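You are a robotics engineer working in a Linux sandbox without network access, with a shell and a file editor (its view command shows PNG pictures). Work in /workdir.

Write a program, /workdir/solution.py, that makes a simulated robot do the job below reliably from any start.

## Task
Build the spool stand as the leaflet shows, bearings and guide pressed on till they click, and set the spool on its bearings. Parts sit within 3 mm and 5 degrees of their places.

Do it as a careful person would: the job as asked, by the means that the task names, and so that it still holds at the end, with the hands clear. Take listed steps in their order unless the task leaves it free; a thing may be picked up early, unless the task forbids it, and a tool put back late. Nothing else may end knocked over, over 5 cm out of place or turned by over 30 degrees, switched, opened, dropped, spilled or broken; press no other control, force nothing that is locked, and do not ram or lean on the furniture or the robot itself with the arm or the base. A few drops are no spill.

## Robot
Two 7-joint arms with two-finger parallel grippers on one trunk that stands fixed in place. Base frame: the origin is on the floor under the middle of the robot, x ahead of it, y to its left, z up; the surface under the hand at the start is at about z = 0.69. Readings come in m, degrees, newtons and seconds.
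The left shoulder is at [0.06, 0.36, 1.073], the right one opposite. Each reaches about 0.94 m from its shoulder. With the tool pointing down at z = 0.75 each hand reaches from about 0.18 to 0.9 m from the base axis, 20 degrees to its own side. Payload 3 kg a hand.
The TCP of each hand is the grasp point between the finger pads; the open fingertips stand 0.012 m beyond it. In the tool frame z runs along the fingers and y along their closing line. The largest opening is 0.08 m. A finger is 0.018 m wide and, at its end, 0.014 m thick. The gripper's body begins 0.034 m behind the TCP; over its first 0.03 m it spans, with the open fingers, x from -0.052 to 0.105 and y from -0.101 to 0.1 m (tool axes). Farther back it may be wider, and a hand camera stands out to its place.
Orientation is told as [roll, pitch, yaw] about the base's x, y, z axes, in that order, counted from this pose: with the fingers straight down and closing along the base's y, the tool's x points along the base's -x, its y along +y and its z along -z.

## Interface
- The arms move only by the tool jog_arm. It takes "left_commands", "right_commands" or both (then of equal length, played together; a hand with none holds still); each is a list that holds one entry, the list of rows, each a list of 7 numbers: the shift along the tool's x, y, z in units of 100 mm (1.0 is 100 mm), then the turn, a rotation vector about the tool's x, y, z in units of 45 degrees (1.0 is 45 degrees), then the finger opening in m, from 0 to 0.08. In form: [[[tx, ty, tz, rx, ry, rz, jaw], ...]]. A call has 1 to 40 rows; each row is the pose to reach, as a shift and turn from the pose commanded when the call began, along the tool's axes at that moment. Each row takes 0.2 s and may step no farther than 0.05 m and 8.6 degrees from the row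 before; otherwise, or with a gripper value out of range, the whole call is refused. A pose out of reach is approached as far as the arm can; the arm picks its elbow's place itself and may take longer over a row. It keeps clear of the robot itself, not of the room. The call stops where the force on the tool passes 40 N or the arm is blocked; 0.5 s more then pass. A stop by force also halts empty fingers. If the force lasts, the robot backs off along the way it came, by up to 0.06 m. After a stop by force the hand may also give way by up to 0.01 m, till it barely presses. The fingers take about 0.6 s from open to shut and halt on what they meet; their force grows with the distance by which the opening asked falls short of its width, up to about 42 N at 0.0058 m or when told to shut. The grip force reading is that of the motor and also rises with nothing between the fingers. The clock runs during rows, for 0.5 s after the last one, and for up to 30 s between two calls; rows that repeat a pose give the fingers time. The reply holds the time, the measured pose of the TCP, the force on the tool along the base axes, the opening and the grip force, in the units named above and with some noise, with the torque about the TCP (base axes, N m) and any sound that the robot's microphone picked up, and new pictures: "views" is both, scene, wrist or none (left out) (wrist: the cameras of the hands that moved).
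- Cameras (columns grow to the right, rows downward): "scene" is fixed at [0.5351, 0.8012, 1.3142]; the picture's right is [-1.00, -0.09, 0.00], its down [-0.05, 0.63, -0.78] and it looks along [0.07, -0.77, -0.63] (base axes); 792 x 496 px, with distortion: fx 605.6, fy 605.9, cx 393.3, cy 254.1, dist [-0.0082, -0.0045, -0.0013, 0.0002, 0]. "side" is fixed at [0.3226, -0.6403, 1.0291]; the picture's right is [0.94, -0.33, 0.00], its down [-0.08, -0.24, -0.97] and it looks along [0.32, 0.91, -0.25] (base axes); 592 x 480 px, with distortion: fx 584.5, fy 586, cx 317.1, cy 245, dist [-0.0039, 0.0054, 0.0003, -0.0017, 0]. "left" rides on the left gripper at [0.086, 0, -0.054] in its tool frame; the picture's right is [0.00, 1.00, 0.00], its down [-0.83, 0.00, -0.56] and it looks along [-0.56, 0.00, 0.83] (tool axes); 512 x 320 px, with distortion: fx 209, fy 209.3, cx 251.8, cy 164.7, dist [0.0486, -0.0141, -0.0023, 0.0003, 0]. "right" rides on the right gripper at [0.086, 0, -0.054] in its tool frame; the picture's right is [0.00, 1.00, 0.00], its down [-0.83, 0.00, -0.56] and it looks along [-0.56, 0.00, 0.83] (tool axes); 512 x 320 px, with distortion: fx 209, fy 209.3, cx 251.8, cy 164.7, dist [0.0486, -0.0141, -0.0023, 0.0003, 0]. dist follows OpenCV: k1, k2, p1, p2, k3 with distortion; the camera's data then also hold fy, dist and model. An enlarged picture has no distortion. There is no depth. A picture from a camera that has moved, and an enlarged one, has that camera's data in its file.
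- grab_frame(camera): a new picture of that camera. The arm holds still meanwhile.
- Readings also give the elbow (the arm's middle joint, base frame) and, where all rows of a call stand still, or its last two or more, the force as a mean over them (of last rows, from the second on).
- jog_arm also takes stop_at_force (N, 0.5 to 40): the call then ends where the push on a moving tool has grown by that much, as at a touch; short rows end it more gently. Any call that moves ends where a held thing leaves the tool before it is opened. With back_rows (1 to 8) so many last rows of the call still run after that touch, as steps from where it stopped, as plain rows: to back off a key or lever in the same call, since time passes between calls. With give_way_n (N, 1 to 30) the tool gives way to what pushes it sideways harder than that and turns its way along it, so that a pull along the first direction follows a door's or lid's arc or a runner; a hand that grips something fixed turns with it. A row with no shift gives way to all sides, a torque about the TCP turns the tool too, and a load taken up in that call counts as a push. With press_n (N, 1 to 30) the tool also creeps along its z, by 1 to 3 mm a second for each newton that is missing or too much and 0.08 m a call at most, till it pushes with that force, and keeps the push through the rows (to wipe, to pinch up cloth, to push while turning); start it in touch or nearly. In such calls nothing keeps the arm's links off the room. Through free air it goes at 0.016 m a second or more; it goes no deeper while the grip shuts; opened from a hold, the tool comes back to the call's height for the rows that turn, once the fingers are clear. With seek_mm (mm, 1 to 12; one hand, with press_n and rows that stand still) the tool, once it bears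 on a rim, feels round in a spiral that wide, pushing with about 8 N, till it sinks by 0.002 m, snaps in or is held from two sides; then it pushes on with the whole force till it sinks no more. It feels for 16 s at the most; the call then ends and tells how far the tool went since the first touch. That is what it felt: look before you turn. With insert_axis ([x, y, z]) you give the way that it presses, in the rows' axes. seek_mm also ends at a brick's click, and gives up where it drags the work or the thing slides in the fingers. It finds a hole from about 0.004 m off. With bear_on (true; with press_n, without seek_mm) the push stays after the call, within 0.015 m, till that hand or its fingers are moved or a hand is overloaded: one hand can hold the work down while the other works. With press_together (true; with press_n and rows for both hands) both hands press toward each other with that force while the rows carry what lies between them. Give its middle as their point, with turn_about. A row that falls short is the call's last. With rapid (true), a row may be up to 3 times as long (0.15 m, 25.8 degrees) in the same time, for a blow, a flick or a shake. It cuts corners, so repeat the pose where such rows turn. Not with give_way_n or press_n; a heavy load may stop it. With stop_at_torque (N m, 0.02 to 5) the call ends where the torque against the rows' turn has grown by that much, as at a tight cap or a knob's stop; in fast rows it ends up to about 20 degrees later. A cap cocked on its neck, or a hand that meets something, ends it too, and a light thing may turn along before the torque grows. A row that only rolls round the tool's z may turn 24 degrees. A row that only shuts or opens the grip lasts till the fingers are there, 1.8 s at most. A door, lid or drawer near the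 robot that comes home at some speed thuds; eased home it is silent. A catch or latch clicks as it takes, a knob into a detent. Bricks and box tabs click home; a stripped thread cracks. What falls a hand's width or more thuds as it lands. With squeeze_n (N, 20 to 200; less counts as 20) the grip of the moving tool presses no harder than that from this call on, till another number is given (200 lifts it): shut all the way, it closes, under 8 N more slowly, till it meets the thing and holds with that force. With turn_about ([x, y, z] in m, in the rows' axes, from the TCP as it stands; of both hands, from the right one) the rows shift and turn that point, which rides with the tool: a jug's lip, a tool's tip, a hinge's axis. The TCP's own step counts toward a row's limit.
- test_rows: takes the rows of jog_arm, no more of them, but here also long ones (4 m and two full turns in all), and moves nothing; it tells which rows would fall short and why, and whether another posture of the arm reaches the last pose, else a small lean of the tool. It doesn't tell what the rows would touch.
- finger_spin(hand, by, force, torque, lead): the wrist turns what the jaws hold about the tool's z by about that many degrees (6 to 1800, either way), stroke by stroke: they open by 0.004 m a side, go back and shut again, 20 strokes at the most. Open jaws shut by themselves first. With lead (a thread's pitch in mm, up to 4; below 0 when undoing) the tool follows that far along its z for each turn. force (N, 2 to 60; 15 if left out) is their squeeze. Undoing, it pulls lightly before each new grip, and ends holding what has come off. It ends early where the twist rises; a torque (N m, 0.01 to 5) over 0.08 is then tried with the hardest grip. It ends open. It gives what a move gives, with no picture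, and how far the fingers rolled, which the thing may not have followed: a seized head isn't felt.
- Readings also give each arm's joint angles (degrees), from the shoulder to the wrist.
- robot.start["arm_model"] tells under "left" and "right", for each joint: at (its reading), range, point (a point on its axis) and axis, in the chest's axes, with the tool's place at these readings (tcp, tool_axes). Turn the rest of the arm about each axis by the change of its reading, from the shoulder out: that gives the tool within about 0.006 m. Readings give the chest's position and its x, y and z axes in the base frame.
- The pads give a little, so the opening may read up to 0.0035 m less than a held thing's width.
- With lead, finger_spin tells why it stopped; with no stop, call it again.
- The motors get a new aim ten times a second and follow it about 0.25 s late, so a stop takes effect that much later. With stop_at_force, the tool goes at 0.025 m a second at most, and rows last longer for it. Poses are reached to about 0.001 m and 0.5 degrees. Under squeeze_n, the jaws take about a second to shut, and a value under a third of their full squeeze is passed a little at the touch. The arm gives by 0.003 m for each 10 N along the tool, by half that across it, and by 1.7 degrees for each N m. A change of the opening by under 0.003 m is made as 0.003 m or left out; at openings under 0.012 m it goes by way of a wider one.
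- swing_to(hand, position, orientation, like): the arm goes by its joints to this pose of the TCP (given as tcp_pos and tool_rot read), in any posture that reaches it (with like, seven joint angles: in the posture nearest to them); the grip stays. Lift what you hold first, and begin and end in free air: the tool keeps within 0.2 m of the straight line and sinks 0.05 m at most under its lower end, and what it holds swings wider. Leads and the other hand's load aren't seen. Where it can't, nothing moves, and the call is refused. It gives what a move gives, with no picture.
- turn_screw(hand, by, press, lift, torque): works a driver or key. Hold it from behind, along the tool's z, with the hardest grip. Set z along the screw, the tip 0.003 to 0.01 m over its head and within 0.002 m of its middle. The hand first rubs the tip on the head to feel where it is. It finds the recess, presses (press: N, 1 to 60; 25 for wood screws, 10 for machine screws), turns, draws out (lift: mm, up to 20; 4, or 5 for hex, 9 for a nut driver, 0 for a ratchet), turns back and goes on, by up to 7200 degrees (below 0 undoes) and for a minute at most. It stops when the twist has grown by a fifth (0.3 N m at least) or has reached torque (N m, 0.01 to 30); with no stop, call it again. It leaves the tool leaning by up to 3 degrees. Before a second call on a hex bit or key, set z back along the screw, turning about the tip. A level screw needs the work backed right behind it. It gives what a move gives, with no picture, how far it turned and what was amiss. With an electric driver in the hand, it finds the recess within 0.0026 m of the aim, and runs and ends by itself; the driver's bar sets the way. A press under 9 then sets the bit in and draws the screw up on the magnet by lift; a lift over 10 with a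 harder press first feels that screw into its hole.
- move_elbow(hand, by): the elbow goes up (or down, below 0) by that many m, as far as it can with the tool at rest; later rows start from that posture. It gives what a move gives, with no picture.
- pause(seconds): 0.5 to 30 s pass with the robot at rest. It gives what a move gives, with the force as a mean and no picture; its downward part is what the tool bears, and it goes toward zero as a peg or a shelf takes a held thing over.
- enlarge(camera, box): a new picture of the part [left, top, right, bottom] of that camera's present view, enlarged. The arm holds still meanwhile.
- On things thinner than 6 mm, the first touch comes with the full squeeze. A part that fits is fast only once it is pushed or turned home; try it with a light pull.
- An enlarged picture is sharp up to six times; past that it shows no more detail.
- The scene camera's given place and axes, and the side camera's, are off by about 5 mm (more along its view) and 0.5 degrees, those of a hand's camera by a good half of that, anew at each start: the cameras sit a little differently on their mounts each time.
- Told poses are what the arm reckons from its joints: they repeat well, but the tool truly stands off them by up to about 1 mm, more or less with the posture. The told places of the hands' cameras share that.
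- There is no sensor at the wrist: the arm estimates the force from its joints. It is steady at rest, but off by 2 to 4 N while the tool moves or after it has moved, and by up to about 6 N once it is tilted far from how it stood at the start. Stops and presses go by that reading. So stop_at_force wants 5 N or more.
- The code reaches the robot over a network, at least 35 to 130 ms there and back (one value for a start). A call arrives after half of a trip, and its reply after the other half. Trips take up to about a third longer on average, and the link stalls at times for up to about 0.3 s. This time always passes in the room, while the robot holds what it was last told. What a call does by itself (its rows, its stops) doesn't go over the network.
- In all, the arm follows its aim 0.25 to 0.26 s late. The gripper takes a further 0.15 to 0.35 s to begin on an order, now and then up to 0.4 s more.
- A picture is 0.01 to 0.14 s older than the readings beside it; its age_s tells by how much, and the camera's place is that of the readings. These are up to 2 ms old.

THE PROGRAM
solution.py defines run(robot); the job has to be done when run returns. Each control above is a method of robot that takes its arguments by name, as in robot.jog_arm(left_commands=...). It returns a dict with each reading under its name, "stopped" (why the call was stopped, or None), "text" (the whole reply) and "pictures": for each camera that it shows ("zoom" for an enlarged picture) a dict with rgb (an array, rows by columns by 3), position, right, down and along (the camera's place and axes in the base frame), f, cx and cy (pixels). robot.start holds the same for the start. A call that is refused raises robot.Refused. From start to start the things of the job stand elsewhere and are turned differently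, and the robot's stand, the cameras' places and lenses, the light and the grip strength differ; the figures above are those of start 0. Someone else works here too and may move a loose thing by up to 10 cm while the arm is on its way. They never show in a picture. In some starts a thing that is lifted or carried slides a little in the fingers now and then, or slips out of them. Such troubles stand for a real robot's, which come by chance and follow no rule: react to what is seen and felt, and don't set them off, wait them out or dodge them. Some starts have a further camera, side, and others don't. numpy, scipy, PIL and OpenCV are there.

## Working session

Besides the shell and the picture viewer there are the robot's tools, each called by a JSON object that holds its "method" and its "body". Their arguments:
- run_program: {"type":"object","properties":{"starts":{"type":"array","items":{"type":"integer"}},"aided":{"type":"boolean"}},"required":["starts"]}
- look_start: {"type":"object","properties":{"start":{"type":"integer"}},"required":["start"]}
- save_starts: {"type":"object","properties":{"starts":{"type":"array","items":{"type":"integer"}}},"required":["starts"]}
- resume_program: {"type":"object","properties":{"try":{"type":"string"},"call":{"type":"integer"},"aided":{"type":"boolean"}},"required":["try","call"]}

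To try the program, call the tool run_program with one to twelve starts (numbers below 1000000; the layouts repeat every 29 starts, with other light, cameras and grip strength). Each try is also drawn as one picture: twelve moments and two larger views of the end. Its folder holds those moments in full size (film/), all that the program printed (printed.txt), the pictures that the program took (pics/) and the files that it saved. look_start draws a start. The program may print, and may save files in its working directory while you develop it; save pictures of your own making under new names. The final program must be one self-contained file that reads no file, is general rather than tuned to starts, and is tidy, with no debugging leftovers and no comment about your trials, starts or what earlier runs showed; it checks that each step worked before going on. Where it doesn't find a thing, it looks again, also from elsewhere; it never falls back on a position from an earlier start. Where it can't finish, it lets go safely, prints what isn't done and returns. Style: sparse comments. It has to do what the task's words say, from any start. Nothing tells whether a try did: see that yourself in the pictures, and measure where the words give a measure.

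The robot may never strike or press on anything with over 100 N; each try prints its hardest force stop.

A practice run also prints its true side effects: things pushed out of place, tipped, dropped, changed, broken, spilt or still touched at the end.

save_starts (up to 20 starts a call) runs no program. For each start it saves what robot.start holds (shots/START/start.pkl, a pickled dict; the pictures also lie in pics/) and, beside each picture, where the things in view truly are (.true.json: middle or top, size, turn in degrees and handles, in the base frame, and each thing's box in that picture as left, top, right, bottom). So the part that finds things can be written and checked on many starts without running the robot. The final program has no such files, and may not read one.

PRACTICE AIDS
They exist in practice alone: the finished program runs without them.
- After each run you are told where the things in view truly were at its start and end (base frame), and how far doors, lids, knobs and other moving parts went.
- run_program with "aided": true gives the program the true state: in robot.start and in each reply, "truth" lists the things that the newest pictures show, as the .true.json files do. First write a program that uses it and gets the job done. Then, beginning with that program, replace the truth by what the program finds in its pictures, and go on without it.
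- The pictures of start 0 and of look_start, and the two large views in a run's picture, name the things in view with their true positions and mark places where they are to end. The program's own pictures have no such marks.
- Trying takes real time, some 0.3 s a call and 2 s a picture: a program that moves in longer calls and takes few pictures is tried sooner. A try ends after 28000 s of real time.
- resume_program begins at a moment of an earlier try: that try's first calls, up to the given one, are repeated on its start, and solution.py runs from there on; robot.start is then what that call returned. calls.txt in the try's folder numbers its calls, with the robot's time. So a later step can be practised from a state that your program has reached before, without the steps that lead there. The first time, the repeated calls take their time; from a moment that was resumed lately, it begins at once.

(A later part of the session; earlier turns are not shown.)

```bash
cd /workdir; ls; wc -l src/*.py; ls runs | tail -20; cat src/h_job.py
```

```text
dev
pics
runs
shots
solution.py
src
start0
tools_summary.py
  124 src/a_geom.py
  260 src/b_vision.py
  177 src/c_arm.py
  108 src/d_room.py
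  174 src/e_survey.py
  232 src/f_hands.py
   42 src/g_push.py
  536 src/h_job.py
    4 src/z_run.py
 1657 total
027_start2
027_start3
027_start4
027_start5
027_start6
027_start7
027_start8
027_start9
028_start6
028_start7
029_start7
030_start7
031_start7
032_start10
032_start11
032_start12
033_start13
033_start14
033_start15
034_start14


# ---------------------------------------------------------------- finding the things and getting them ready

REST = {"left": hold((0.45, 0.5, 1.0), 0), "right": hold((0.42, -0.48, 1.02), 0)}
OVERVIEW = {"left": np.array([0.52, 0.24, 1.06]), "right": np.array([0.52, -0.12, 1.06])}
OTHER_VIEWS = ((0, 0, 0), (0, 0.08, 0), (0.04, -0.06, -0.02), (-0.03, 0.16, 0.02))
SPOTS = grid(0.25, 0.5, 0, step=0.01) + (0.65, 0.3, TABLE)
PINS = [np.array([x, PIN_Y, 0]) for x in (-PIN_X, PIN_X)]


def frame_grasps(s):
    """The three holds that stand a lying frame up: by its waist's edges, by one end, and by its faces from above."""
    return (facing(-s * X, -UP, (0, 0.010, 0.0095)), facing(-s * Y, -s * X, (s * 0.05, 0.004, 0)),
            facing(-s * X, -Y, (-s * 0.016, 0.0205, 0)))


def edge_grasps(x, y, yaws=(0, 180), leans=(0, 20, -20, 40)):
    """Grasps across a frame's plate, which may slope a little between the fingers."""
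    return [shift(x, y, 0) @ turn("x", slope) @ hold((0, 0, 0), yaw, lean) @ shift(0, 0, -0.0095 - abs(slope) * 0.00012)
            for slope in (0, 17, -17) for yaw in yaws for lean in leans]


def rescue_grasps(kind):
    """Sets of grasps for a part that lies anyhow, each with its opening and a cost."""
    if kind == "guide":
        def sets(lean, offset):
            grasp = shift(offset, 0, EYE) @ hold((0, 0, 0), 180, -lean)
            return [[turn("z", a) @ grasp @ flip for a in (b, b + 180) for flip in (np.eye(4), FLIP)] for b in (0, 90)]
        return [(grasps, 0.036, cost) for lean, offset, cost in ((48, 0.0095, 0), (90, 0.0075, 70), (0, 0, 70))
                for grasps in sets(lean, offset)]
    faces = [flat(x, y, 0, yaw) @ facing(X, -Y, (0, 0.003, 0)) @ flip for x, y in ((0, 0.01), (-0.048, 0.012), (0.048, 0.012))
             for yaw in range(0, 360, 30) for flip in (np.eye(4), FLIP)]
    waist, lobes = edge_grasps(0, 0.01), edge_grasps(-PIN_X, 0.025) + edge_grasps(PIN_X, 0.025)
    pins = [g for pin in PINS for g in round_grasps(pin + UP * 0.0095, 0.0085)]
    return [(waist + [OVER @ g for g in waist], 0.036, 0), (lobes + [OVER @ g for g in lobes], 0.066, 10), (pins, 0.036, 5),
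            (faces, 0.04, 10)]


def bearing_gaps(picture, at):
    """For each pin of a frame at this pose, how far its bearing stands off its seat; None where there is none."""
    seats = [at @ shift(*pin + UP * BEARING_TOP) for pin in PINS]
    fits = [fit_bearing(picture, seat @ shift(0, 0, 0.003), (0.001, 0.001, 0.005), (0.0003, 0.0003, 0.002, 0, 0, 0)) for seat in seats]
    return [(inv(seat) @ at)[2, 3] if share > AGREEMENT["bearing"] else None for seat, (at, share) in zip(seats, fits)]


class Bench(Hands):
    def __init__(self, robot):
        super().__init__(robot)
        self.built, self.fitted, self.views = {}, False, itertools.cycle(OTHER_VIEWS)

    @property
    def base(self):
        return self.room.one("base")

    @property
    def seat(self):
        return self.base.level @ shift(SLOT_X, 0, SPOOL_HEIGHT)

    def calibrate(self):
        for arm in self.arms:
            arm.move(hold(OVERVIEW[arm.name] + (0.04, 0, -0.02), 0, 15))
            arm.calibrate()

    def overview(self):
        offset, pictures = next(self.views), []
        for arm in self.arms:
            self.travel(arm, hold(OVERVIEW[arm.name] + offset, 0), OPEN)
        for arm in self.arms:
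            pictures.append(self.photo(arm))
            white = white_point(pictures[-1])
            pictures[-1].rgb, arm.white = (pictures[-1].rgb / white).astype(np.float32), arm.white * white
        return Survey(pictures)

    def look_round(self, closely=False):
        """Finds all things afresh; closely, also such as have fallen."""
        room, survey = self.room, self.overview()
        away = [part.kind for part in (*self.built.values(), self.left.load) if part]
        if room.top is None or survey.top.volume > room.top.volume:
            room.top = survey.top
        spools, loaded = [], False
        if "spool" not in away and "guide" in self.built:
            spools = survey.spool(BASE_HEIGHT + SPOOL_HEIGHT)
            loaded = any(apart(spool.at, self.seat)[0] < 0.04 for spool in spools)
        if "spool" not in away and not loaded:
            spools = survey.spool(CRADLED)
        cradles = room.all("cradle") or [Thing("cradle", raised(spool.level, -CRADLED)) for spool in spools]
        for spool in spools:
            spool.askew = "guide" in self.built
        things = [survey.hide(thing) for thing in spools + cradles] + (survey.leaflet() or room.all("leaflet"))
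        bases = room.all("base") if loaded else survey.base() or room.all("base")
        for base in bases:
            base.parts = self.built.values()
            if not loaded:
                self.orient(base)
            for part in base.parts:
                survey.hide(Thing(part.kind, base.at @ part.at))
        things += bases + survey.frames(2 - away.count("frame"))
        boards = survey.board() or room.all("board")
        if "guide" not in away:
            things += survey.guide(bearing_of(boards[0].at[:3, 0]) if boards else -90)
        for board in boards:
            pegs = [board.at @ shift(x, 0, ON_PEG) for x in PEGS]
            things += [Thing("bearing", at) for at in pegs if room.distance(at[:3, 3], things) > 0.02] + [board]
        room.things = things
        for guide in room.all("guide"):
            try:
                self.see(min(self.arms, key=lambda arm: apart(arm.aim, guide.at)[0]), guide)
            except Missing:
                guide.askew = True
        if closely and room.all("frame"):
            self.find_bearings()
        self.travel(self.right, REST["right"])
        for thing in sorted(room.all("frame", "guide"), key=lambda thing: thing.askew):
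            if not self.left.load and (thing.askew or closely and thing.kind == "frame"):
                self.make_out(thing)

    def orient(self, base):
        """Tells the base's two ends apart; once parts hide its holes, by how it stood before."""
        picture = self.photo(self.right if self.left.load else self.left, BASE.points(base.at), 0.015)
        ends = [base.level, base.level @ FLIP]
        if self.built:
            ends = [min(ends, key=lambda at: apart(at, self.base.at)[1])]
        fits = [fit(picture, BASE, at, (0.005, 0.005, 0, 0, 0, 3), 0.008) for at in ends]
        base.at = max(fits, key=lambda f: f[1])[0]

    def find_bearings(self):
        """Adds the bearings that lie about, from enlarged pictures of the whole table."""
        room = self.room
        for x, y in itertools.product((0.54, 0.68, 0.82), (-0.12, 0.12, 0.36, 0.6)):
            spots = grid(0.075, 0.125, 0, step=MM) + (x, y, TABLE + 0.012)
            picture = self.photo(self.left, spots[::50], 0.012)
            for thing in room.all("leaflet"):
                picture.hide(thing.cloud)
            for part in self.built.values():
                picture.hide(put(self.base.at, part.cloud))
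            for frame, pin in itertools.product(room.all("frame"), PINS):
                picture.hide(put(frame.at, drum(0.004, 0.011, 0.019) + pin))
            spots = spots[picture.shows(picture.project(spots), 10) & (inset(room.top, spots) > 0)]
            score = contrast(picture, BEARING, np.eye(4), spots) if len(spots) else np.zeros(1)
            while score.max() > 0.5:
                spot = spots[score.argmax()]
                score[np.linalg.norm(spots - spot, axis=1) < 0.012] = 0
                for kinds, height in ((["base"], BASE_HEIGHT), (["frame"], PLATE), (["board"], BOARD_HEIGHT), ([], 0)):
                    place = picture.on_level(picture.project(spot), TABLE + height + BEARING_HEIGHT)
                    if room.distance(place, room.all(*kinds)) < 0.006:
                        break
                if room.distance(place, room.all("bearing")) > 0.006:
                    room.things.append(Thing("bearing", shift(*place)))

    def make_out(self, thing):
        """Examines a part, and tells whether it is askew. A frame that hides its bearings lies on them."""
        picture = self.examine(thing)
        if thing.kind == "guide":
            thing.askew = tilt_of(thing.at) > 6
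            return
        if put(inv(thing.at), picture.camera[:3, 3])[2] < 0:
            thing.at = thing.at @ OVER
        thing.height = TABLE + PLATE / 2
        thing.askew = tilt_of(thing.at) > 4 or thing.place[2] > thing.height + 0.004
        if thing.askew and self.fitted and bearing_gaps(picture, thing.at) == [None, None]:
            thing.at = thing.at @ OVER

    def shortfall(self, spots, edge, reach, *keep_off):
        """By how much spots lack the room from the table's edge, the nearness and the distances from things."""
        lack = (edge - inset(self.room.top, spots)).clip(0)
        lack += (np.linalg.norm((spots - self.left.shoulder)[:, :2], axis=1) - reach).clip(0)
        return lack + sum((far - self.room.distance(spots, things)).clip(0) for far, things in keep_off)

    def workplaces(self):
        spots = SPOTS[SPOTS[:, 1] < 0.33]
        lack = self.shortfall(spots, 0.11, 0.68, (0.19, self.room.all("spool", "leaflet", "guide")), (0.14, self.room.all("board")))
        return spots[lack < lack.min() + 0.003]

    def base_way(self):
        """Where the base will be on its way to the nearest place to work on it."""
        base, goals = self.base, self.workplaces()
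        way = min((goals - base.place) * (1, 1, 0), key=np.linalg.norm) * (not self.built)
        return [Thing("base", shift(*way * t) @ base.at) for t in np.linspace(0, 1, 6)]

    def put_spool_away(self, arm):
        """Stands the spool on the nearest free spot; the right hand takes it back to the cradle."""
        if arm is self.right:
            cradle = self.room.one("cradle")
            places = [cradle.at @ flat(0, 0, CRADLED, yaw) @ turn("y", roll) for yaw in (0, 180) for roll in range(0, 360, 10)]
            return self.set_down(arm, places, [cradle])
        now = arm.pose @ arm.load.at
        lack = self.shortfall(SPOTS, 0.09, 0.68, (0.09, self.room.things))
        spot = SPOTS[(lack + 0.01 * np.linalg.norm(SPOTS - now[:3, 3], axis=1)).argmin()]
        level = facing(unit(np.cross(now[:3, 1] * (1, 1, 0), UP)), UP, spot + UP * 0.07)
        self.set_down(arm, [level @ turn("y", roll) for roll in range(0, 360, 10)])

    def put_away(self, arm):
        """Sets what the hand holds on a free spot, as near its proper way up as it can."""
        load = arm.load
        if load.kind == "spool":
            return self.put_spool_away(arm)
        lack = self.shortfall(SPOTS, 0.095, 0.68, (0.19, self.base_way()), (0.13, self.room.things))
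        spot = SPOTS[(lack + 0.01 * np.linalg.norm(SPOTS - self.base.place, axis=1)).argmin()]
        slopes = [turn(axis, angle * sign) for angle in (35, 50) for axis in "xy" for sign in (1, -1)]
        for stance in [np.eye(4), *(slopes if load.kind == "frame" else ()), pose((arm.pose @ load.at)[:3, :3])]:
            cloud = put(stance, CLOUDS[load.kind])
            places = [flat(*spot, yaw) @ shift(*-cloud.mean(0)[:2], -cloud[:, 2].min()) @ stance for yaw in range(0, 360, 15)]
            if load.kind == "frame" and tilt_of(stance) < 1:
                places = [at for at in places if arm.solve([at @ frame_grasps(s)[0] for s in (-1, 1)])[2].min() > 22] or places
            with contextlib.suppress(NoRoom):
                return self.set_down(arm, places)
        raise NoRoom(f"there is no room to set the {load.kind} down")

    def move_aside(self, thing):
        """Picks up a frame or the guide by any grasp and puts it on a free spot."""
        arm, sets = self.left, rescue_grasps(thing.kind)
        grasps, jaw, _ = min(sets, key=lambda s: self.costs(arm, [thing.level @ g for g in s[0]], s[1], [thing]).min() + s[2])
        self.pick(arm, thing, grasps, jaw, (0.004, jaw - 0.008))
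        self.put_away(arm)
        moved = self.room.things[-1]
        if thing.askew or moved.askew:
            self.make_out(moved)
        return moved

    def waist_grasps(self, frame, s):
        if tilt_of(frame.level) < 90:
            return [frame_grasps(s)[0]]
        return [OVER @ g for g in edge_grasps(0, 0.01, [90 + 90 * s], [0])]

    def clear_frames(self):
        """Moves the frames aside that are in the base's way or hard to get at."""
        for frame in sorted(self.room.all("frame"), key=lambda frame: (-frame.place[2] * frame.askew, -frame.place[1])):
            for _ in range(2):
                cost = max(self.costs(self.left, [frame.level @ g for g in self.waist_grasps(frame, s)], 0.036, [frame]).min()
                           for s in (-1, 1))
                propped = frame.askew and tilt_of(frame.at) < 150
                if propped or cost > 12 or self.room.distance(frame.cloud, self.base_way()).min() < 0.06:
                    frame = self.move_aside(frame)
                if not propped:
                    break

    def place_base(self):
        arm = self.left
        for _ in range(6):
            base, goals = self.base, self.workplaces()
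            if self.built or np.linalg.norm((goals - base.place)[:, :2], axis=1).min() < 0.025:
                return
            hook, way = plan_tow(self.room, arm, goals)
            self.travel(arm, raised(base.level @ hook, 0.025), OPEN)
            self.see(arm, base)
            arm.move(raised(base.level @ hook, 0.004), step=0.008)
            if self.lower(arm, raised(base.level @ hook, -0.007), 6, MM) > 0.006:
                raise Trouble("the finger missed the base's slot")
            arm.feel(shift(*way) @ arm.aim, step=0.005, stop_at_force=18)
            arm.feel(raised(arm.aim, 0.03), step=0.01)
            self.look_round(self.fitted)
        raise Trouble("the base does not come within reach")

    def back_off(self, arm):
        if arm.load:
            arm.feel(raised(arm.aim, 0.02), step=0.005)
        elif arm.aim[2, 3] < 0.95:
            arm.grip(min(OPEN, arm.width + 0.012))
            arm.feel(arm.aim @ shift(0, 0, -0.06), step=0.015)

    def recover(self, keep_load):
        for arm in self.arms:
            self.back_off(arm)
        if self.right.load:
            self.travel(self.left, REST["left"])
            self.put_away(self.right)
        self.travel(self.right, REST["right"])
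        if self.left.load and not keep_load:
            self.put_away(self.left)
        self.look_round(closely=not self.left.load)


# ---------------------------------------------------------------- the job

FRAME_FOOT = facing(X, Y, (0, 0, 0))
FRAME_MEETING, SPOOL_MEETING = hold((0.70, 0.24, 0.84), 260, -45), flat(0.66, 0.08, 0.9, 90)
INTO_SLOT = ((-2.5, 1, 1.4, 12, 5), (-2.5, 1, 2.4, 6, 5), (-2.5, 1, 3.4, 0, 5), (-2.5, -2, 3.8, 0, 5), (-2.5, 0.5, 4, 0, 5),
             (2.4, 0.5, 4, 0, 4), (2.4, 0.5, 5, 0, 0))
INTO_SOCKET = ((1.6, 1.6, 1.4, 12, 12), (1.6, 1.6, 2.4, 6, 6), (1.6, 1.6, 3.4, 0, 4), (1.6, 1.6, 4.9, 0, 0))
TRIES = 9


def spool_grasp(lean):
    return turn("y", lean / 2) @ hold((0, 0, 0.054), 0, lean / 2)


class Job(Bench):
    def fetch_bearing(self):
        """Takes the nearest bearing; first those that are not on a peg."""
        for bearing in sorted(self.room.all("bearing"), key=lambda b: (abs(b.height - PEG_LEVEL) < 1e-6, -b.place[1])):
            grasps = round_grasps(-0.0035 * UP, 0.008 if abs(bearing.height - PEG_LEVEL) < 1e-6 else 0.0098)
            try:
                return self.pick(self.left, bearing, grasps, 0.04, (0.017, 0.024))
            except NoRoom:
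                continue
            except Missing:
                self.room.things.remove(bearing)
        raise Trouble("no loose bearing is to be had")

    def set_bearing(self, frame, pin):
        """After a miss it tries further along the camera's view, where the picture tells least."""
        arm = self.left

        def tool(yaw, height, along=0):
            at = frame.level @ flat(*pin + UP * (PIN_TOP + BEARING_HEIGHT + height), yaw) @ inv(arm.load.at)
            return shift(*heading(bearing_of(at[:3, 0])) * along) @ at

        yaw = 30 * self.best(arm, [tool(yaw, 0) for yaw in range(0, 360, 30)], 0.034, [frame])
        self.travel(arm, tool(yaw, 0.012))
        for along in (0, 0.0012, -0.0012, 0.0024, -0.0024):
            self.see_load(arm)
            self.see(arm, frame)
            arm.move(tool(yaw, 0.002, along), step=0.003)
            if self.lower(arm, tool(yaw, -0.006, along), 8, MM) < 0.0035:
                return self.let_go(arm, 0.034, 0.015)
            arm.move(tool(yaw, 0.012), step=0.004)
        raise Trouble("the bearing does not go onto its pin")

    def fit_bearings(self, frame):
        arm = self.left
        for _ in range(3):
            tools = [raised(frame.level @ frame_grasps(s)[0], 0.05) for s in (-1, 1)]
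            self.travel(arm, tools[self.best(arm, tools, OPEN)], OPEN)
            gaps = bearing_gaps(self.see(arm, frame), frame.at)
            if all(gap is not None and gap < 0.0012 for gap in gaps):
                return
            for pin, gap in zip(PINS, gaps):
                if gap is None:
                    self.fetch_bearing()
                    self.set_bearing(frame, pin)
                if gap is None or gap >= 0.0012:
                    self.press(put(frame.level, pin + UP * BEARING_TOP), range(0, 360, 30), 0.012, 34, frame)
        raise Trouble("the bearings do not go home")

    def insert(self, hole, foot, corner, pitch, moves):
        """Corner first: it dips into the hole till it touches; then the moves draw it against the walls and stand it up.

        A move gives mm beyond the hole's corner, mm below the touch, roll and pitch. Returns how deep the part then goes."""
        arm, sign = self.left, np.sign(corner)

        def tool(dx, dy, depth, roll=0, tip=0):
            tilt = turn("x", -sign[1] * roll) @ turn("y", sign[0] * tip)
            at = shift(*corner + np.array([sign[0] * dx, sign[1] * dy, -depth]) * MM) @ tilt @ shift(*-corner)
            return self.base.level @ hole @ at @ inv(arm.load.at @ foot)

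        arm.move(tool(-2.5, -2.5, -4, 12, pitch), step=0.004)
        touch = 4 - self.lower(arm, tool(-2.5, -2.5, 4, 12, pitch), 6, MM) / MM
        way = [np.linspace(a, b, 5)[1:] for a, b in zip([(-2.5, -2.5, 0, 12, pitch), *moves], moves)]
        arm.feel(*(tool(*move + (0, 0, touch, 0, 0)) for move in np.concatenate(way)), step=MM)
        return 0.008 - self.lower(arm, tool(moves[-1][0] - 0.5, moves[-1][1] - 0.5, 8), 8, MM)

    def fetch_frame(self, seat):
        """Fits a frame's bearings and passes it from hand to hand till the left one holds it upright."""
        left, right = self.arms
        if not self.room.all("frame"):
            raise Trouble("no loose frame is in sight")
        frame = min(self.room.all("frame"), key=lambda frame: (not frame.askew, frame.place[1]))
        if not frame.askew:
            self.fit_bearings(frame)
        self.fitted = True
        s = min((-1, 1), key=lambda s: self.costs(left, [raised(seat @ frame_grasps(s)[2], 0.005)], 0.03, [self.base])[0])
        waist, end, faces = frame_grasps(s)
        if tilt_of(frame.level) > 90:
            waist, end = (OVER @ grasp for grasp in frame_grasps(-s)[:2])
        self.pick(left, frame, self.waist_grasps(frame, s), 0.036, (0.015, 0.025))
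        self.travel(left, FRAME_MEETING @ inv(waist) @ inv(left.load.at))
        self.hand_over(left, right, end, 0.03, (0.004, 0.011), 0.036)
        right.move(FRAME_MEETING @ inv(faces) @ inv(right.load.at))
        self.hand_over(right, left, faces, 0.03, (0.004, 0.011), 0.03)
        self.travel(right, REST["right"])

    def stand_frame(self, hole):
        arm = self.left
        if not arm.load:
            self.clear_frames()
            self.place_base()
            self.fetch_frame(self.base.level @ hole @ inv(FRAME_FOOT))
        for _ in range(3):
            self.travel(arm, self.base.level @ raised(hole, 0.016) @ inv(arm.load.at @ FRAME_FOOT))
            self.see_load(arm)
            self.see(arm, self.base)
            if self.insert(hole, FRAME_FOOT, np.array([np.sign(arm.load.at[0, 0]) * 0.06, 0.004, 0]), 5, INTO_SLOT) > 0.0045:
                return self.let_go(arm, 0.022, 0.045)
        raise Trouble("the frame does not go into its slot")

    def build_side(self, side):
        hole = flat(SLOT_X, side * SLOT_Y, 0, 90 - 90 * side)
        if side not in self.built:
            self.stand_frame(hole)
            self.built[side] = Thing("frame", raised(hole, -SLOT_DEPTH) @ inv(FRAME_FOOT))
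        self.see(self.left, self.base)
        yaw = bearing_of(self.base.at[:3, 0])
        if abs(self.press(put(self.base.level @ hole, UP * (0.02 - SLOT_DEPTH)), (yaw, yaw + 180), 0, 15, self.base)) > 0.002:
            del self.built[side]
            raise Trouble("the frame does not sit in its slot")
        self.fitted = False

    def feel_foot(self, beside):
        """The camera sees the held guide edge-on; a touch on the base tells how far along that view its foot is."""
        arm = self.left
        self.travel(arm, self.base.level @ raised(beside, 0.016) @ inv(arm.load.at))
        self.see_load(arm)
        self.see(arm, self.base)
        tool = self.base.level @ beside @ inv(arm.load.at)
        longer = self.lower(arm, raised(tool, -0.012), 6, MM) - 0.012
        view = arm.load.place - arm.mount[:3, 3]
        arm.load.at = shift(*view * longer / -(tool[2, :3] @ view)) @ arm.load.at
        arm.feel(raised(arm.aim, 0.006), step=0.004)

    def stand_guide(self):
        arm = self.left
        if not arm.load:
            guide = self.room.one("guide")
            for _ in range(3):
                guide = self.move_aside(guide) if guide.askew else guide
            grasps = [hold((0, 0, 0.062), yaw, lean) for yaw in (90, -90) for lean in range(0, 41, 5)]
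            self.pick(arm, guide, grasps, 0.034, (0.006, 0.013))
        holes = [flat(SOCKET_X, 0, 0, yaw) for yaw in (0, 180)]
        hole = holes[self.best(arm, [self.base.level @ hole @ inv(arm.load.at) for hole in holes], 0.03, [self.base])]
        toward = np.sign(inv(self.base.level @ hole)[:3, :3] @ (arm.shoulder - self.base.place))
        for _ in range(4):
            self.feel_foot(hole @ shift(0, -0.016 * toward[1], 0))
            depth = self.insert(hole, np.eye(4), toward * (0.005, 0.005, 0), 12, INTO_SOCKET)
            if depth > 0.0025:
                self.push_down(raised(arm.aim, depth - SOCKET_DEPTH), 34)
                return self.let_go(arm, 0.03, 0.04)
        raise Trouble("the guide does not go into its socket")

    def plant_guide(self):
        arm = self.left
        if "guide" not in self.built:
            arm.sounds = ""
            self.stand_guide()
            self.built["guide"] = Thing("guide", shift(SOCKET_X, 0, -SOCKET_DEPTH))
        if "snap" not in arm.sounds:
            top = put(self.base.level, (SOCKET_X, 0, EYE + 0.011 - SOCKET_DEPTH))
            if abs(self.press(top, range(0, 360, 30), 0, 38, self.base)) > 0.002:
                del self.built["guide"]
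                raise Trouble("the guide does not click home")

    def fetch_spool(self):
        left, right = self.arms
        spool, widths = self.room.one("spool"), (0.04, 0.05)
        grasps = [spool_grasp(lean) @ flip for lean in range(-50, 51, 5) for flip in (np.eye(4), FLIP)]
        if self.costs(left, [spool.level @ g for g in grasps], OPEN, [spool]).min() < 60:
            return self.pick(left, spool, grasps, OPEN, widths)
        self.travel(left, REST["left"])
        self.pick(right, spool, grasps, OPEN, widths)
        self.travel(right, SPOOL_MEETING @ turn("y", -50) @ spool_grasp(0))
        at = right.pose @ right.load.at
        wanted = pose(SPOOL_MEETING[:3, :3], at[:3, 3]) @ turn("y", 50) @ spool_grasp(0) @ FLIP
        self.hand_over(right, left, inv(at) @ wanted, OPEN, widths, OPEN)
        self.travel(right, REST["right"])

    def spool_seated(self):
        arm, spool, seat = self.left, self.room.one("spool"), self.seat
        if apart(spool.at, seat)[0] > 0.04:
            return False
        views = [raised(seat @ spool_grasp(lean) @ flip, 0.06) for lean in (0, 20, -20) for flip in (np.eye(4), FLIP)]
        self.travel(arm, min(views, key=lambda view: self.costs(arm, [view], OPEN)[0] + apart(view, arm.aim)[1]), OPEN)
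        self.see(arm, spool)
        off = inv(seat) @ spool.at
        return (abs(off[:3, 3]) < (0.012, 0.008, 0.006)).all() and abs(off[1, 1]) > np.cos(np.radians(5))

    def lower_spool(self):
        """One flange first, which pushes its frame upright, as the frames can lean inward."""
        arm = self.left
        seats = [flat(SLOT_X, 0, SPOOL_HEIGHT, yaw) @ turn("y", roll) for yaw in (0, 180) for roll in range(-180, 180, 10)]
        seat = seats[self.best(arm, [self.base.level @ at @ inv(arm.load.at) for at in seats], OPEN, [self.base])]

        def tool(side, out, up, roll=0):
            pivot = np.array([SLOT_X, side * 0.023, 0.025])
            tilt = shift(*pivot + (0, side * out * MM, up * MM)) @ turn("x", -side * roll) @ shift(*-pivot)
            return self.base.level @ tilt @ seat @ inv(arm.load.at)

        views = [tool(side, 130, 20) @ shift(0.04, 0, 0) for side in (1, -1)]
        views.sort(key=lambda view: self.costs(arm, [view], arm.width)[0] + 100 * apart(view, arm.aim)[0])
        for side in (1, -1, 1):
            self.travel(arm, views[0])
            self.see_load(arm)
            if np.linalg.norm(arm.load.place) > 0.063:
                raise Trouble("the spool has slid out to the fingertips")
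            self.see(arm, self.base)
            self.travel(arm, tool(side, -4, 30, 12))
            arm.feel(tool(side, -4, 7.5, 12), tool(side, 3.5, 7.5, 12), tool(side, 3.5, 7.5), tool(side, 0.5, 5), step=0.0015)
            if self.lower(arm, tool(side, 0.3, -7), 7, MM) < 0.011:
                self.room.things.append(Thing("spool", arm.pose @ arm.load.at, askew=True))
                return self.let_go(arm, OPEN, 0.05)
            arm.feel(tool(side, 0, 40), step=0.005)
        raise Trouble("the spool does not go between the frames")

    def load_spool(self):
        if not self.left.load:
            if self.spool_seated():
                return
            self.fetch_spool()
        self.lower_spool()
        if not self.spool_seated():
            raise Trouble("the spool does not rest on its bearings")

    def attempt(self, name, step):
        trouble = None
        for _ in range(TRIES):
            try:
                if trouble:
                    load = self.left.load
                    self.recover(isinstance(trouble, Missing) and load and load.kind != "bearing")
                step()
                return True
            except self.mishaps as why:
                trouble = why
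                print(f"{name}: {why}")
        return False

    def withdraw(self):
        for arm in self.arms:
            with contextlib.suppress(*self.mishaps):
                self.back_off(arm)
            with contextlib.suppress(*self.mishaps):
                if arm.load:
                    self.put_away(arm)
            with contextlib.suppress(*self.mishaps):
                if arm.load:
                    self.lower(arm, raised(arm.aim, TABLE - put(arm.pose, arm.load.cloud)[:, 2].min() - 0.01), 6)
                    self.let_go(arm, min(OPEN, arm.width + 0.016))
                self.travel(arm, REST[arm.name])

    def work(self):
        steps = [("finding the parts", lambda: (self.calibrate(), self.look_round())),
                 ("the first frame", lambda: self.build_side(1)), ("the second frame", lambda: self.build_side(-1)),
                 ("the guide", self.plant_guide), ("the spool", self.load_spool)]
        while steps and self.attempt(*steps[0]):
            del steps[0]
        self.withdraw()
        print("Not done: " + ", ".join(name for name, _ in steps) if steps else "The stand is built and carries the spool.")
```

```bash
cd /workdir; cat src/c_arm.py src/d_room.py
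```

```text
# ---------------------------------------------------------------- one arm

def finger_shape(jaw):
    shape, face = Shape(), (1, 0, -1)
    for side in (-1, 1):
        def y(beyond):
            return side * (jaw / 2 + beyond)
        shape.line((0.00918, y(0.0035), 0.00938), (0.00918, y(0.0085), 0.00938), face, (0, 0, -1), Shape.STEP, MM)
        shape.line((0.00918, y(0.00934), 0.008), (0.00918, y(0.00934), -0.005), face, (0, -side, 0), Shape.STEP, 1.3 * MM)
        shape.line((-0.00918, y(0.0035), -0.00533), (-0.00918, y(0.0075), -0.00533), face, (1, 0, 0), Shape.STEP, MM)
    return shape


class Arm:
    def __init__(self, robot, name, readings):
        self.robot, self.name, self.readings = robot, name, readings
        model = robot.start["arm_model"][name]
        self.zero, self.range = np.array(model["at"]), np.array(model["range"])
        self.axes, self.points = unit(model["axis"]), np.array(model["point"])
        self.home = pose(Rotation.from_matrix(np.transpose(model["tool_axes"])).as_matrix(), model["tcp"])
        self.chest = pose(np.transpose(robot.start["chest axes"]), robot.start["chest position"])
        self.shoulder = put(self.chest, self.points[0])
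        self.aim, self.jaw = self.pose, min(self.width, OPEN)
        self.mount, self.white, self.load, self.sounds = CAMERA, np.ones(3), None, ""

    def read(self, key):
        return np.array(self.readings[f"{self.name}_{key}"], float)

    @property
    def pose(self):
        rot = Rotation.from_euler("xyz", self.read("tool_rot"), degrees=True).as_matrix()
        return pose(rot, self.read("tcp_pos")) @ DOWN

    @property
    def width(self):
        return float(self.read("gripper_width"))

    def forward(self, q):
        """Tool poses, joint axes and joint points for rows of joint angles."""
        chain, axes, points = np.tile(self.chest, (len(q), 1, 1)), [], []
        for angle, axis, point in zip(np.radians(q - self.zero).T, self.axes, self.points):
            axes.append(chain[:, :3, :3] @ axis)
            points.append(chain[:, :3, :3] @ point + chain[:, :3, 3])
            step = np.tile(np.eye(4), (len(q), 1, 1))
            step[:, :3, :3] = Rotation.from_rotvec(np.outer(angle, axis)).as_matrix()
            step[:, :3, 3] = point - step[:, :3, :3] @ point
            chain = chain @ step
        return chain @ self.home, np.stack(axes, 1), np.stack(points, 1)

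    def solve(self, poses, any_roll=False):
        """Elbow-up joint angles for tool poses, their joint points, and the room left to any limit (degrees)."""
        poses = np.array(poses).reshape(-1, 4, 4)
        q, used = np.tile([0.0, 20, 0, 100, 0, 60, 0], (len(poses), 1)), [0, 1, 3, 4, 5]
        way = poses[:, :3, 3] - 0.2 * poses[:, :3, 2] - self.shoulder
        q[:, 0] = np.degrees(np.arctan2(way[:, 1], way[:, 0])) * np.sign(self.axes[0, 2])
        for _ in range(22):
            tool, axes, points = self.forward(q)
            tip, z = tool[:, None, :3, 3], tool[:, None, :3, 2]
            error = np.concatenate([poses[:, :3, 3] - tip[:, 0], 0.3 * (poses[:, :3, 2] - z[:, 0])], 1)
            jac = np.concatenate([np.cross(axes, tip - points), 0.3 * np.cross(axes, z)], 2)[:, used]
            step = np.degrees(np.linalg.solve(jac @ jac.transpose(0, 2, 1) + 4e-4 * np.eye(5), jac @ error[..., None])[..., 0])
            q[:, used] += step / np.maximum(abs(step).max(1, keepdims=True) / 20, 1)
            q[:, 3] = q[:, 3].clip(STRETCHED - 8, None)
        x, wanted, middle = tool[:, :3, 0], poses[:, :3, 0], self.range[6].mean()
        roll = np.degrees(np.arctan2((np.cross(x, wanted) * axes[:, 6]).sum(1), (x * wanted).sum(1)))
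        q[:, 6] = middle + wrap(roll - middle)
        room = np.minimum(q - self.range[:, 0], self.range[:, 1] - q)[:, :6 if any_roll else 7]
        room = np.minimum(room.min(1), q[:, 3] - STRETCHED)
        return q, points, np.where(np.linalg.norm(error, axis=1) < 0.002, room, -90)

    def play(self, path, **options):
        """Plays poses as rows and tells whether the touch that was asked for ended them."""
        while path:
            back = inv(self.aim)
            steps = list(itertools.takewhile(lambda s: np.linalg.norm(s[3:]) < 2.8, (untwist(back @ p) for p in path[:40])))
            rows = [[*map(float, s[:3] * 10), *map(float, np.degrees(s[3:]) / 45), float(self.jaw)] for s in steps]
            reply = self.robot.jog_arm(**{self.name + "_commands": [rows]}, **options)
            self.readings.update(reply)
            self.sounds += str(reply.get("heard") or "")
            played, path = [self.aim, *path[:len(rows)]], path[len(rows):]
            self.aim = played[-1]
            if reply["stopped"]:
                self.aim = min(stepped(played, 0.0003), key=lambda p: np.dot(apart(p, self.pose), (1, 0.0003)))
            if self.load and self.width < self.held - 0.003:
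                kind, self.load = self.load.kind, None
                raise Trouble(f"the {kind} slipped out of the {self.name} hand")
            if reply["stopped"]:
                if "stop_at_force" not in options:
                    raise Trouble(f"the {self.name} arm was stopped: {reply['stopped']}")
                return True
        return False

    def feel(self, *targets, step, **options):
        """A move that may meet something and stay off its target."""
        return self.play(stepped([self.aim, *targets], step) + [targets[-1]], **options)

    def move(self, *targets, step=0.035):
        """A move through free air, corrected till the hand is there."""
        for _ in range(3):
            self.play(stepped([self.aim, *targets], step) + [targets[-1]] * 2)
            far, turned = apart(self.aim, self.pose)
            if far < 0.0012 and turned < 1:
                return
            self.aim, targets = self.pose, targets[-1:]
        if far > 0.005 or turned > 3:
            raise Trouble(f"the {self.name} arm fell short")

    def track(self, target):
        """Close poses on the straight way to the target, turned as by evenly turning joints."""
        q0, q1 = self.read("joint angles"), self.solve(target)[0][0]
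        share = np.linspace(0, 1, int(max(abs(q1 - q0).max() / 5, apart(self.aim, target)[0] / 0.018)) + 2)
        poses = self.forward(q0 + np.outer(share, q1 - q0))[0]
        poses[0], poses[-1] = self.aim, target
        poses[:, :3, 3] = np.linspace(self.aim[:3, 3], target[:3, 3], len(poses))
        return poses

    def grip(self, jaw):
        self.jaw, self.load = jaw, None
        self.play([self.aim] * 3)
        return self.width

    def take(self, kind, at, low, high):
        """Shuts the fingers on a thing at this pose; their opening has to come to rest between low and high."""
        self.held = self.grip(0)
        if not low < self.held < high:
            raise Trouble(f"the {self.name} hand did not get hold of the {kind}")
        self.load = Thing(kind, inv(self.pose) @ at)

    def photo(self, points=None, margin=0.008):
        """An enlarged picture that shows these points, or the whole view."""
        view = Picture(self.robot.start["pictures"][self.name], self.pose, self.mount)
        low, high = np.zeros(2), view.size
        if points is not None:
            points = np.reshape(points, (-1, 3))
            uv = view.project(points)
            pad = margin * view.f / np.linalg.norm(points - view.camera[:3, 3], axis=1).min()
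            low, high = (uv.min(0) - pad).clip(0, view.size), (uv.max(0) + pad).clip(0, view.size)
            half = view.size * np.clip(((high - low) / view.size).max(), 1 / 6, 1) / 2
            middle = ((low + high) / 2).clip(half, view.size - half)
            low, high = middle - half, middle + half
        reply = self.robot.enlarge(camera=self.name, box=[int(round(v)) for v in (*low, *high)])
        raw = reply["pictures"]["zoom"]
        rot = Rotation.from_matrix(np.stack([raw["right"], raw["down"], raw["along"]], 1)).as_matrix()
        hand = pose(rot @ CAMERA[:3, :3].T, self.pose[:3, 3])
        picture = Picture(raw, hand, self.mount, self.white)
        picture.hide_fingers(self.width)
        return picture

    def calibrate(self):
        """Finds how the camera sits on the hand from pictures of the fingers."""
        shots = []
        for jaw in (0.03, OPEN):
            shape = finger_shape(self.grip(jaw))
            picture = self.photo(shape.points(self.pose), 0.012)
            picture.hidden[:] = 0
            shots.append((picture, shape))

        def remount(x):
            for picture, _ in shots:
                picture.mount = shift(*x[:3] * 3 * MM) @ CAMERA @ twist(np.r_[0, 0, 0, np.radians(x[3:] * 0.3)])

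        def residuals(x):
            remount(x)
            return np.concatenate([misfit(p, p.hand, e) for (p, _), e in zip(shots, found)])

        offsets = grid(0.012, 0.012, 0.012, step=MM)
        score = sum(contrast(p, shape, p.hand, offsets, MM) for p, shape in shots)
        x = np.r_[-offsets[score.argmax()] / (3 * MM), 0, 0, 0]
        for reach in (0.002, 0.0015, 0.001, 0.0005):
            remount(x)
            found = [find_edges(p, shape, p.hand, reach) for p, shape in shots]
            x = refine(residuals, x, 1.0)
        if (abs(residuals(x)) < 1).sum() < 0.5 * sum(e[3] for e in found):
            raise Trouble(f"the {self.name} camera does not show the fingers clearly")
        self.mount = shots[0][0].mount


# ---------------------------------------------------------------- what the hands have to keep off

def block(x0, x1, y0, y1, z0, z1, step=0.007):
    spans = ((x0, x1), (y0, y1), (z0, z1))
    points = np.array(list(itertools.product(*(np.linspace(a, b, int((b - a) / step) + 2) for a, b in spans))))
    return points[np.isclose(points[:, :, None], spans).any((1, 2))]


def drum(radius, z0, z1, step=0.007):
    points = block(-radius, radius, -radius, radius, z0, z1, step)
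    points[:, :2] *= np.minimum(1, radius / (np.linalg.norm(points[:, :2], axis=1, keepdims=True) + 1e-9))
    return points


PEGS = (-0.106, -0.053, 0, 0.053, 0.106)
PLATE_CLOUD = np.concatenate([FRAME.points(np.eye(4))[::2], block(-0.05, 0.05, 0.006, 0.014, -0.004, 0.004, 0.01)])
CLOUDS = {
    "base": block(-0.084, 0.084, -0.043, 0.043, -BASE_HEIGHT, 0, 0.009),
    "frame": np.concatenate([PLATE_CLOUD] + [drum(0.011, 0.005, 0.015) + (x, PIN_Y, 0) for x in (-PIN_X, PIN_X)]),
    "bearing": drum(0.011, -0.007, 0),
    "board": np.concatenate([block(-0.128, 0.128, -0.02, 0.02, -0.004, 0, 0.009), [(x, 0, 0.014) for x in PEGS]]),
    "guide": np.concatenate([block(-0.005, 0.005, -0.005, 0.005, 0, 0.056), block(-0.005, 0.005, -0.011, 0.011, 0.056, 0.078)]),
    "spool": put(turn("x", 90), drum(0.07, -0.023, 0.023, 0.01)),
    "cradle": block(-0.05, 0.05, -0.03, 0.03, 0, 0.018, 0.009),
    "leaflet": block(0, 0, -0.23, 0.23, 0, 0.3, 0.012),
}


class Thing:
    """A thing at a pose, with the parts that are built onto it (at poses in its own axes).

    Unless it is askew, it is known to rest level at its first height."""

    def __init__(self, kind, at, askew=False):
        self.kind, self.at, self.askew, self.parts = kind, at, askew, []
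        self.height = at[2, 3]

    @property
    def place(self):
        return self.at[:3, 3]

    @property
    def level(self):
        return self.at if self.askew else flat(*self.place[:2], self.height, bearing_of(self.at[:3, 0]))

    @property
    def cloud(self):
        return put(self.at, np.concatenate([CLOUDS[self.kind]] + [part.cloud for part in self.parts]))


def hand_boxes(jaw):
    """Boxes (low corner, high corner) round the fingers, the gripper's body and its camera."""
    boxes = [((-0.022, -0.104, -0.05), (0.022, 0.104, -0.034)), ((-0.032, -0.104, -0.105), (0.032, 0.104, -0.05)),
             ((-0.052, -0.018, -0.08), (0, 0.018, -0.036)), ((0, -0.024, -0.092), (0.107, 0.024, -0.036))]
    for inner, outer, z0, z1 in ((0, 0.015, -0.008, 0.012), (0.002, 0.022, -0.021, -0.008), (0.006, 0.029, -0.034, -0.021)):
        boxes += [((-0.01, jaw / 2 + inner, z0), (0.01, jaw / 2 + outer, z1)),
                  ((-0.01, -jaw / 2 - outer, z0), (0.01, -jaw / 2 - inner, z1))]
    return np.array(boxes)


def inset(outline, points):
    """How far points lie inside a convex outline."""
    return -(np.asarray(points)[..., :2] @ outline.equations[:, :2].T + outline.equations[:, 2]).max(-1)


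class Room:
    def __init__(self):
        self.things, self.top = [], None

    def all(self, *kinds):
        return [thing for thing in self.things if thing.kind in kinds]

    def one(self, kind):
        if not self.all(kind):
            raise Trouble(f"no {kind} is in sight")
        return self.all(kind)[0]

    def tree(self, skip=()):
        """The points of all things but these, and but what they rest on."""
        points = np.concatenate([t.cloud for t in self.things if t not in skip] + [[(9.0, 9.0, 9.0)]])
        return cKDTree(points[points[:, 2] > min((t.cloud[:, 2].min() + 0.003 * (1 + t.askew) for t in skip), default=0)])

    def distance(self, points, things):
        """Level distance from points to the nearest of these things."""
        cloud = np.concatenate([thing.cloud for thing in things] + [[(9.0, 9.0, 9.0)]])
        return cKDTree(cloud[:, :2]).query(np.asarray(points)[..., :2])[0]

    def clearance(self, arm, poses, jaw, skip=(), any_roll=False, limit=0.02):
        """For each tool pose, the gap (up to limit) between the things and the arm with its load; -1 out of reach."""
        poses, tree, boxes = np.array(poses).reshape(-1, 4, 4), self.tree(skip), hand_boxes(jaw)
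        _, joints, room = arm.solve(poses, any_roll)
        middle, half = boxes.mean(1), (boxes[:, 1] - boxes[:, 0]) / 2
        load, gaps = arm.load.cloud if arm.load else None, np.full(len(poses), -1.0)
        for k in np.flatnonzero(room > 0):
            at, (elbow, wrist) = poses[k], joints[k, 3:5]
            balls = np.array([put(at, (0, 0, -0.125)), put(at, (0, 0, -0.2)), wrist, 0.8 * wrist + 0.2 * elbow])
            gap = (tree.query(balls, distance_upper_bound=0.11)[0] - (0.05, 0.065, 0.085, 0.07)).min()
            near = put(inv(at), tree.data[tree.query_ball_point(put(at, (0, 0, -0.045)), 0.13 + limit)])
            near = near[near[:, 2] < 0.012 + limit]
            if len(near):
                gap = min(gap, np.linalg.norm((abs(near[:, None] - middle) - half).clip(0), axis=2).min())
            if arm.load:
                gap = min(gap, tree.query(put(at, load), distance_upper_bound=limit)[0].min())
            height = put(at, middle)[:, 2] - half @ abs(at[2, :3]) - TABLE
            gaps[k] = min(gap, height[:4].min(), limit) if height[4:].min() > -0.002 else 0
        return gaps
```

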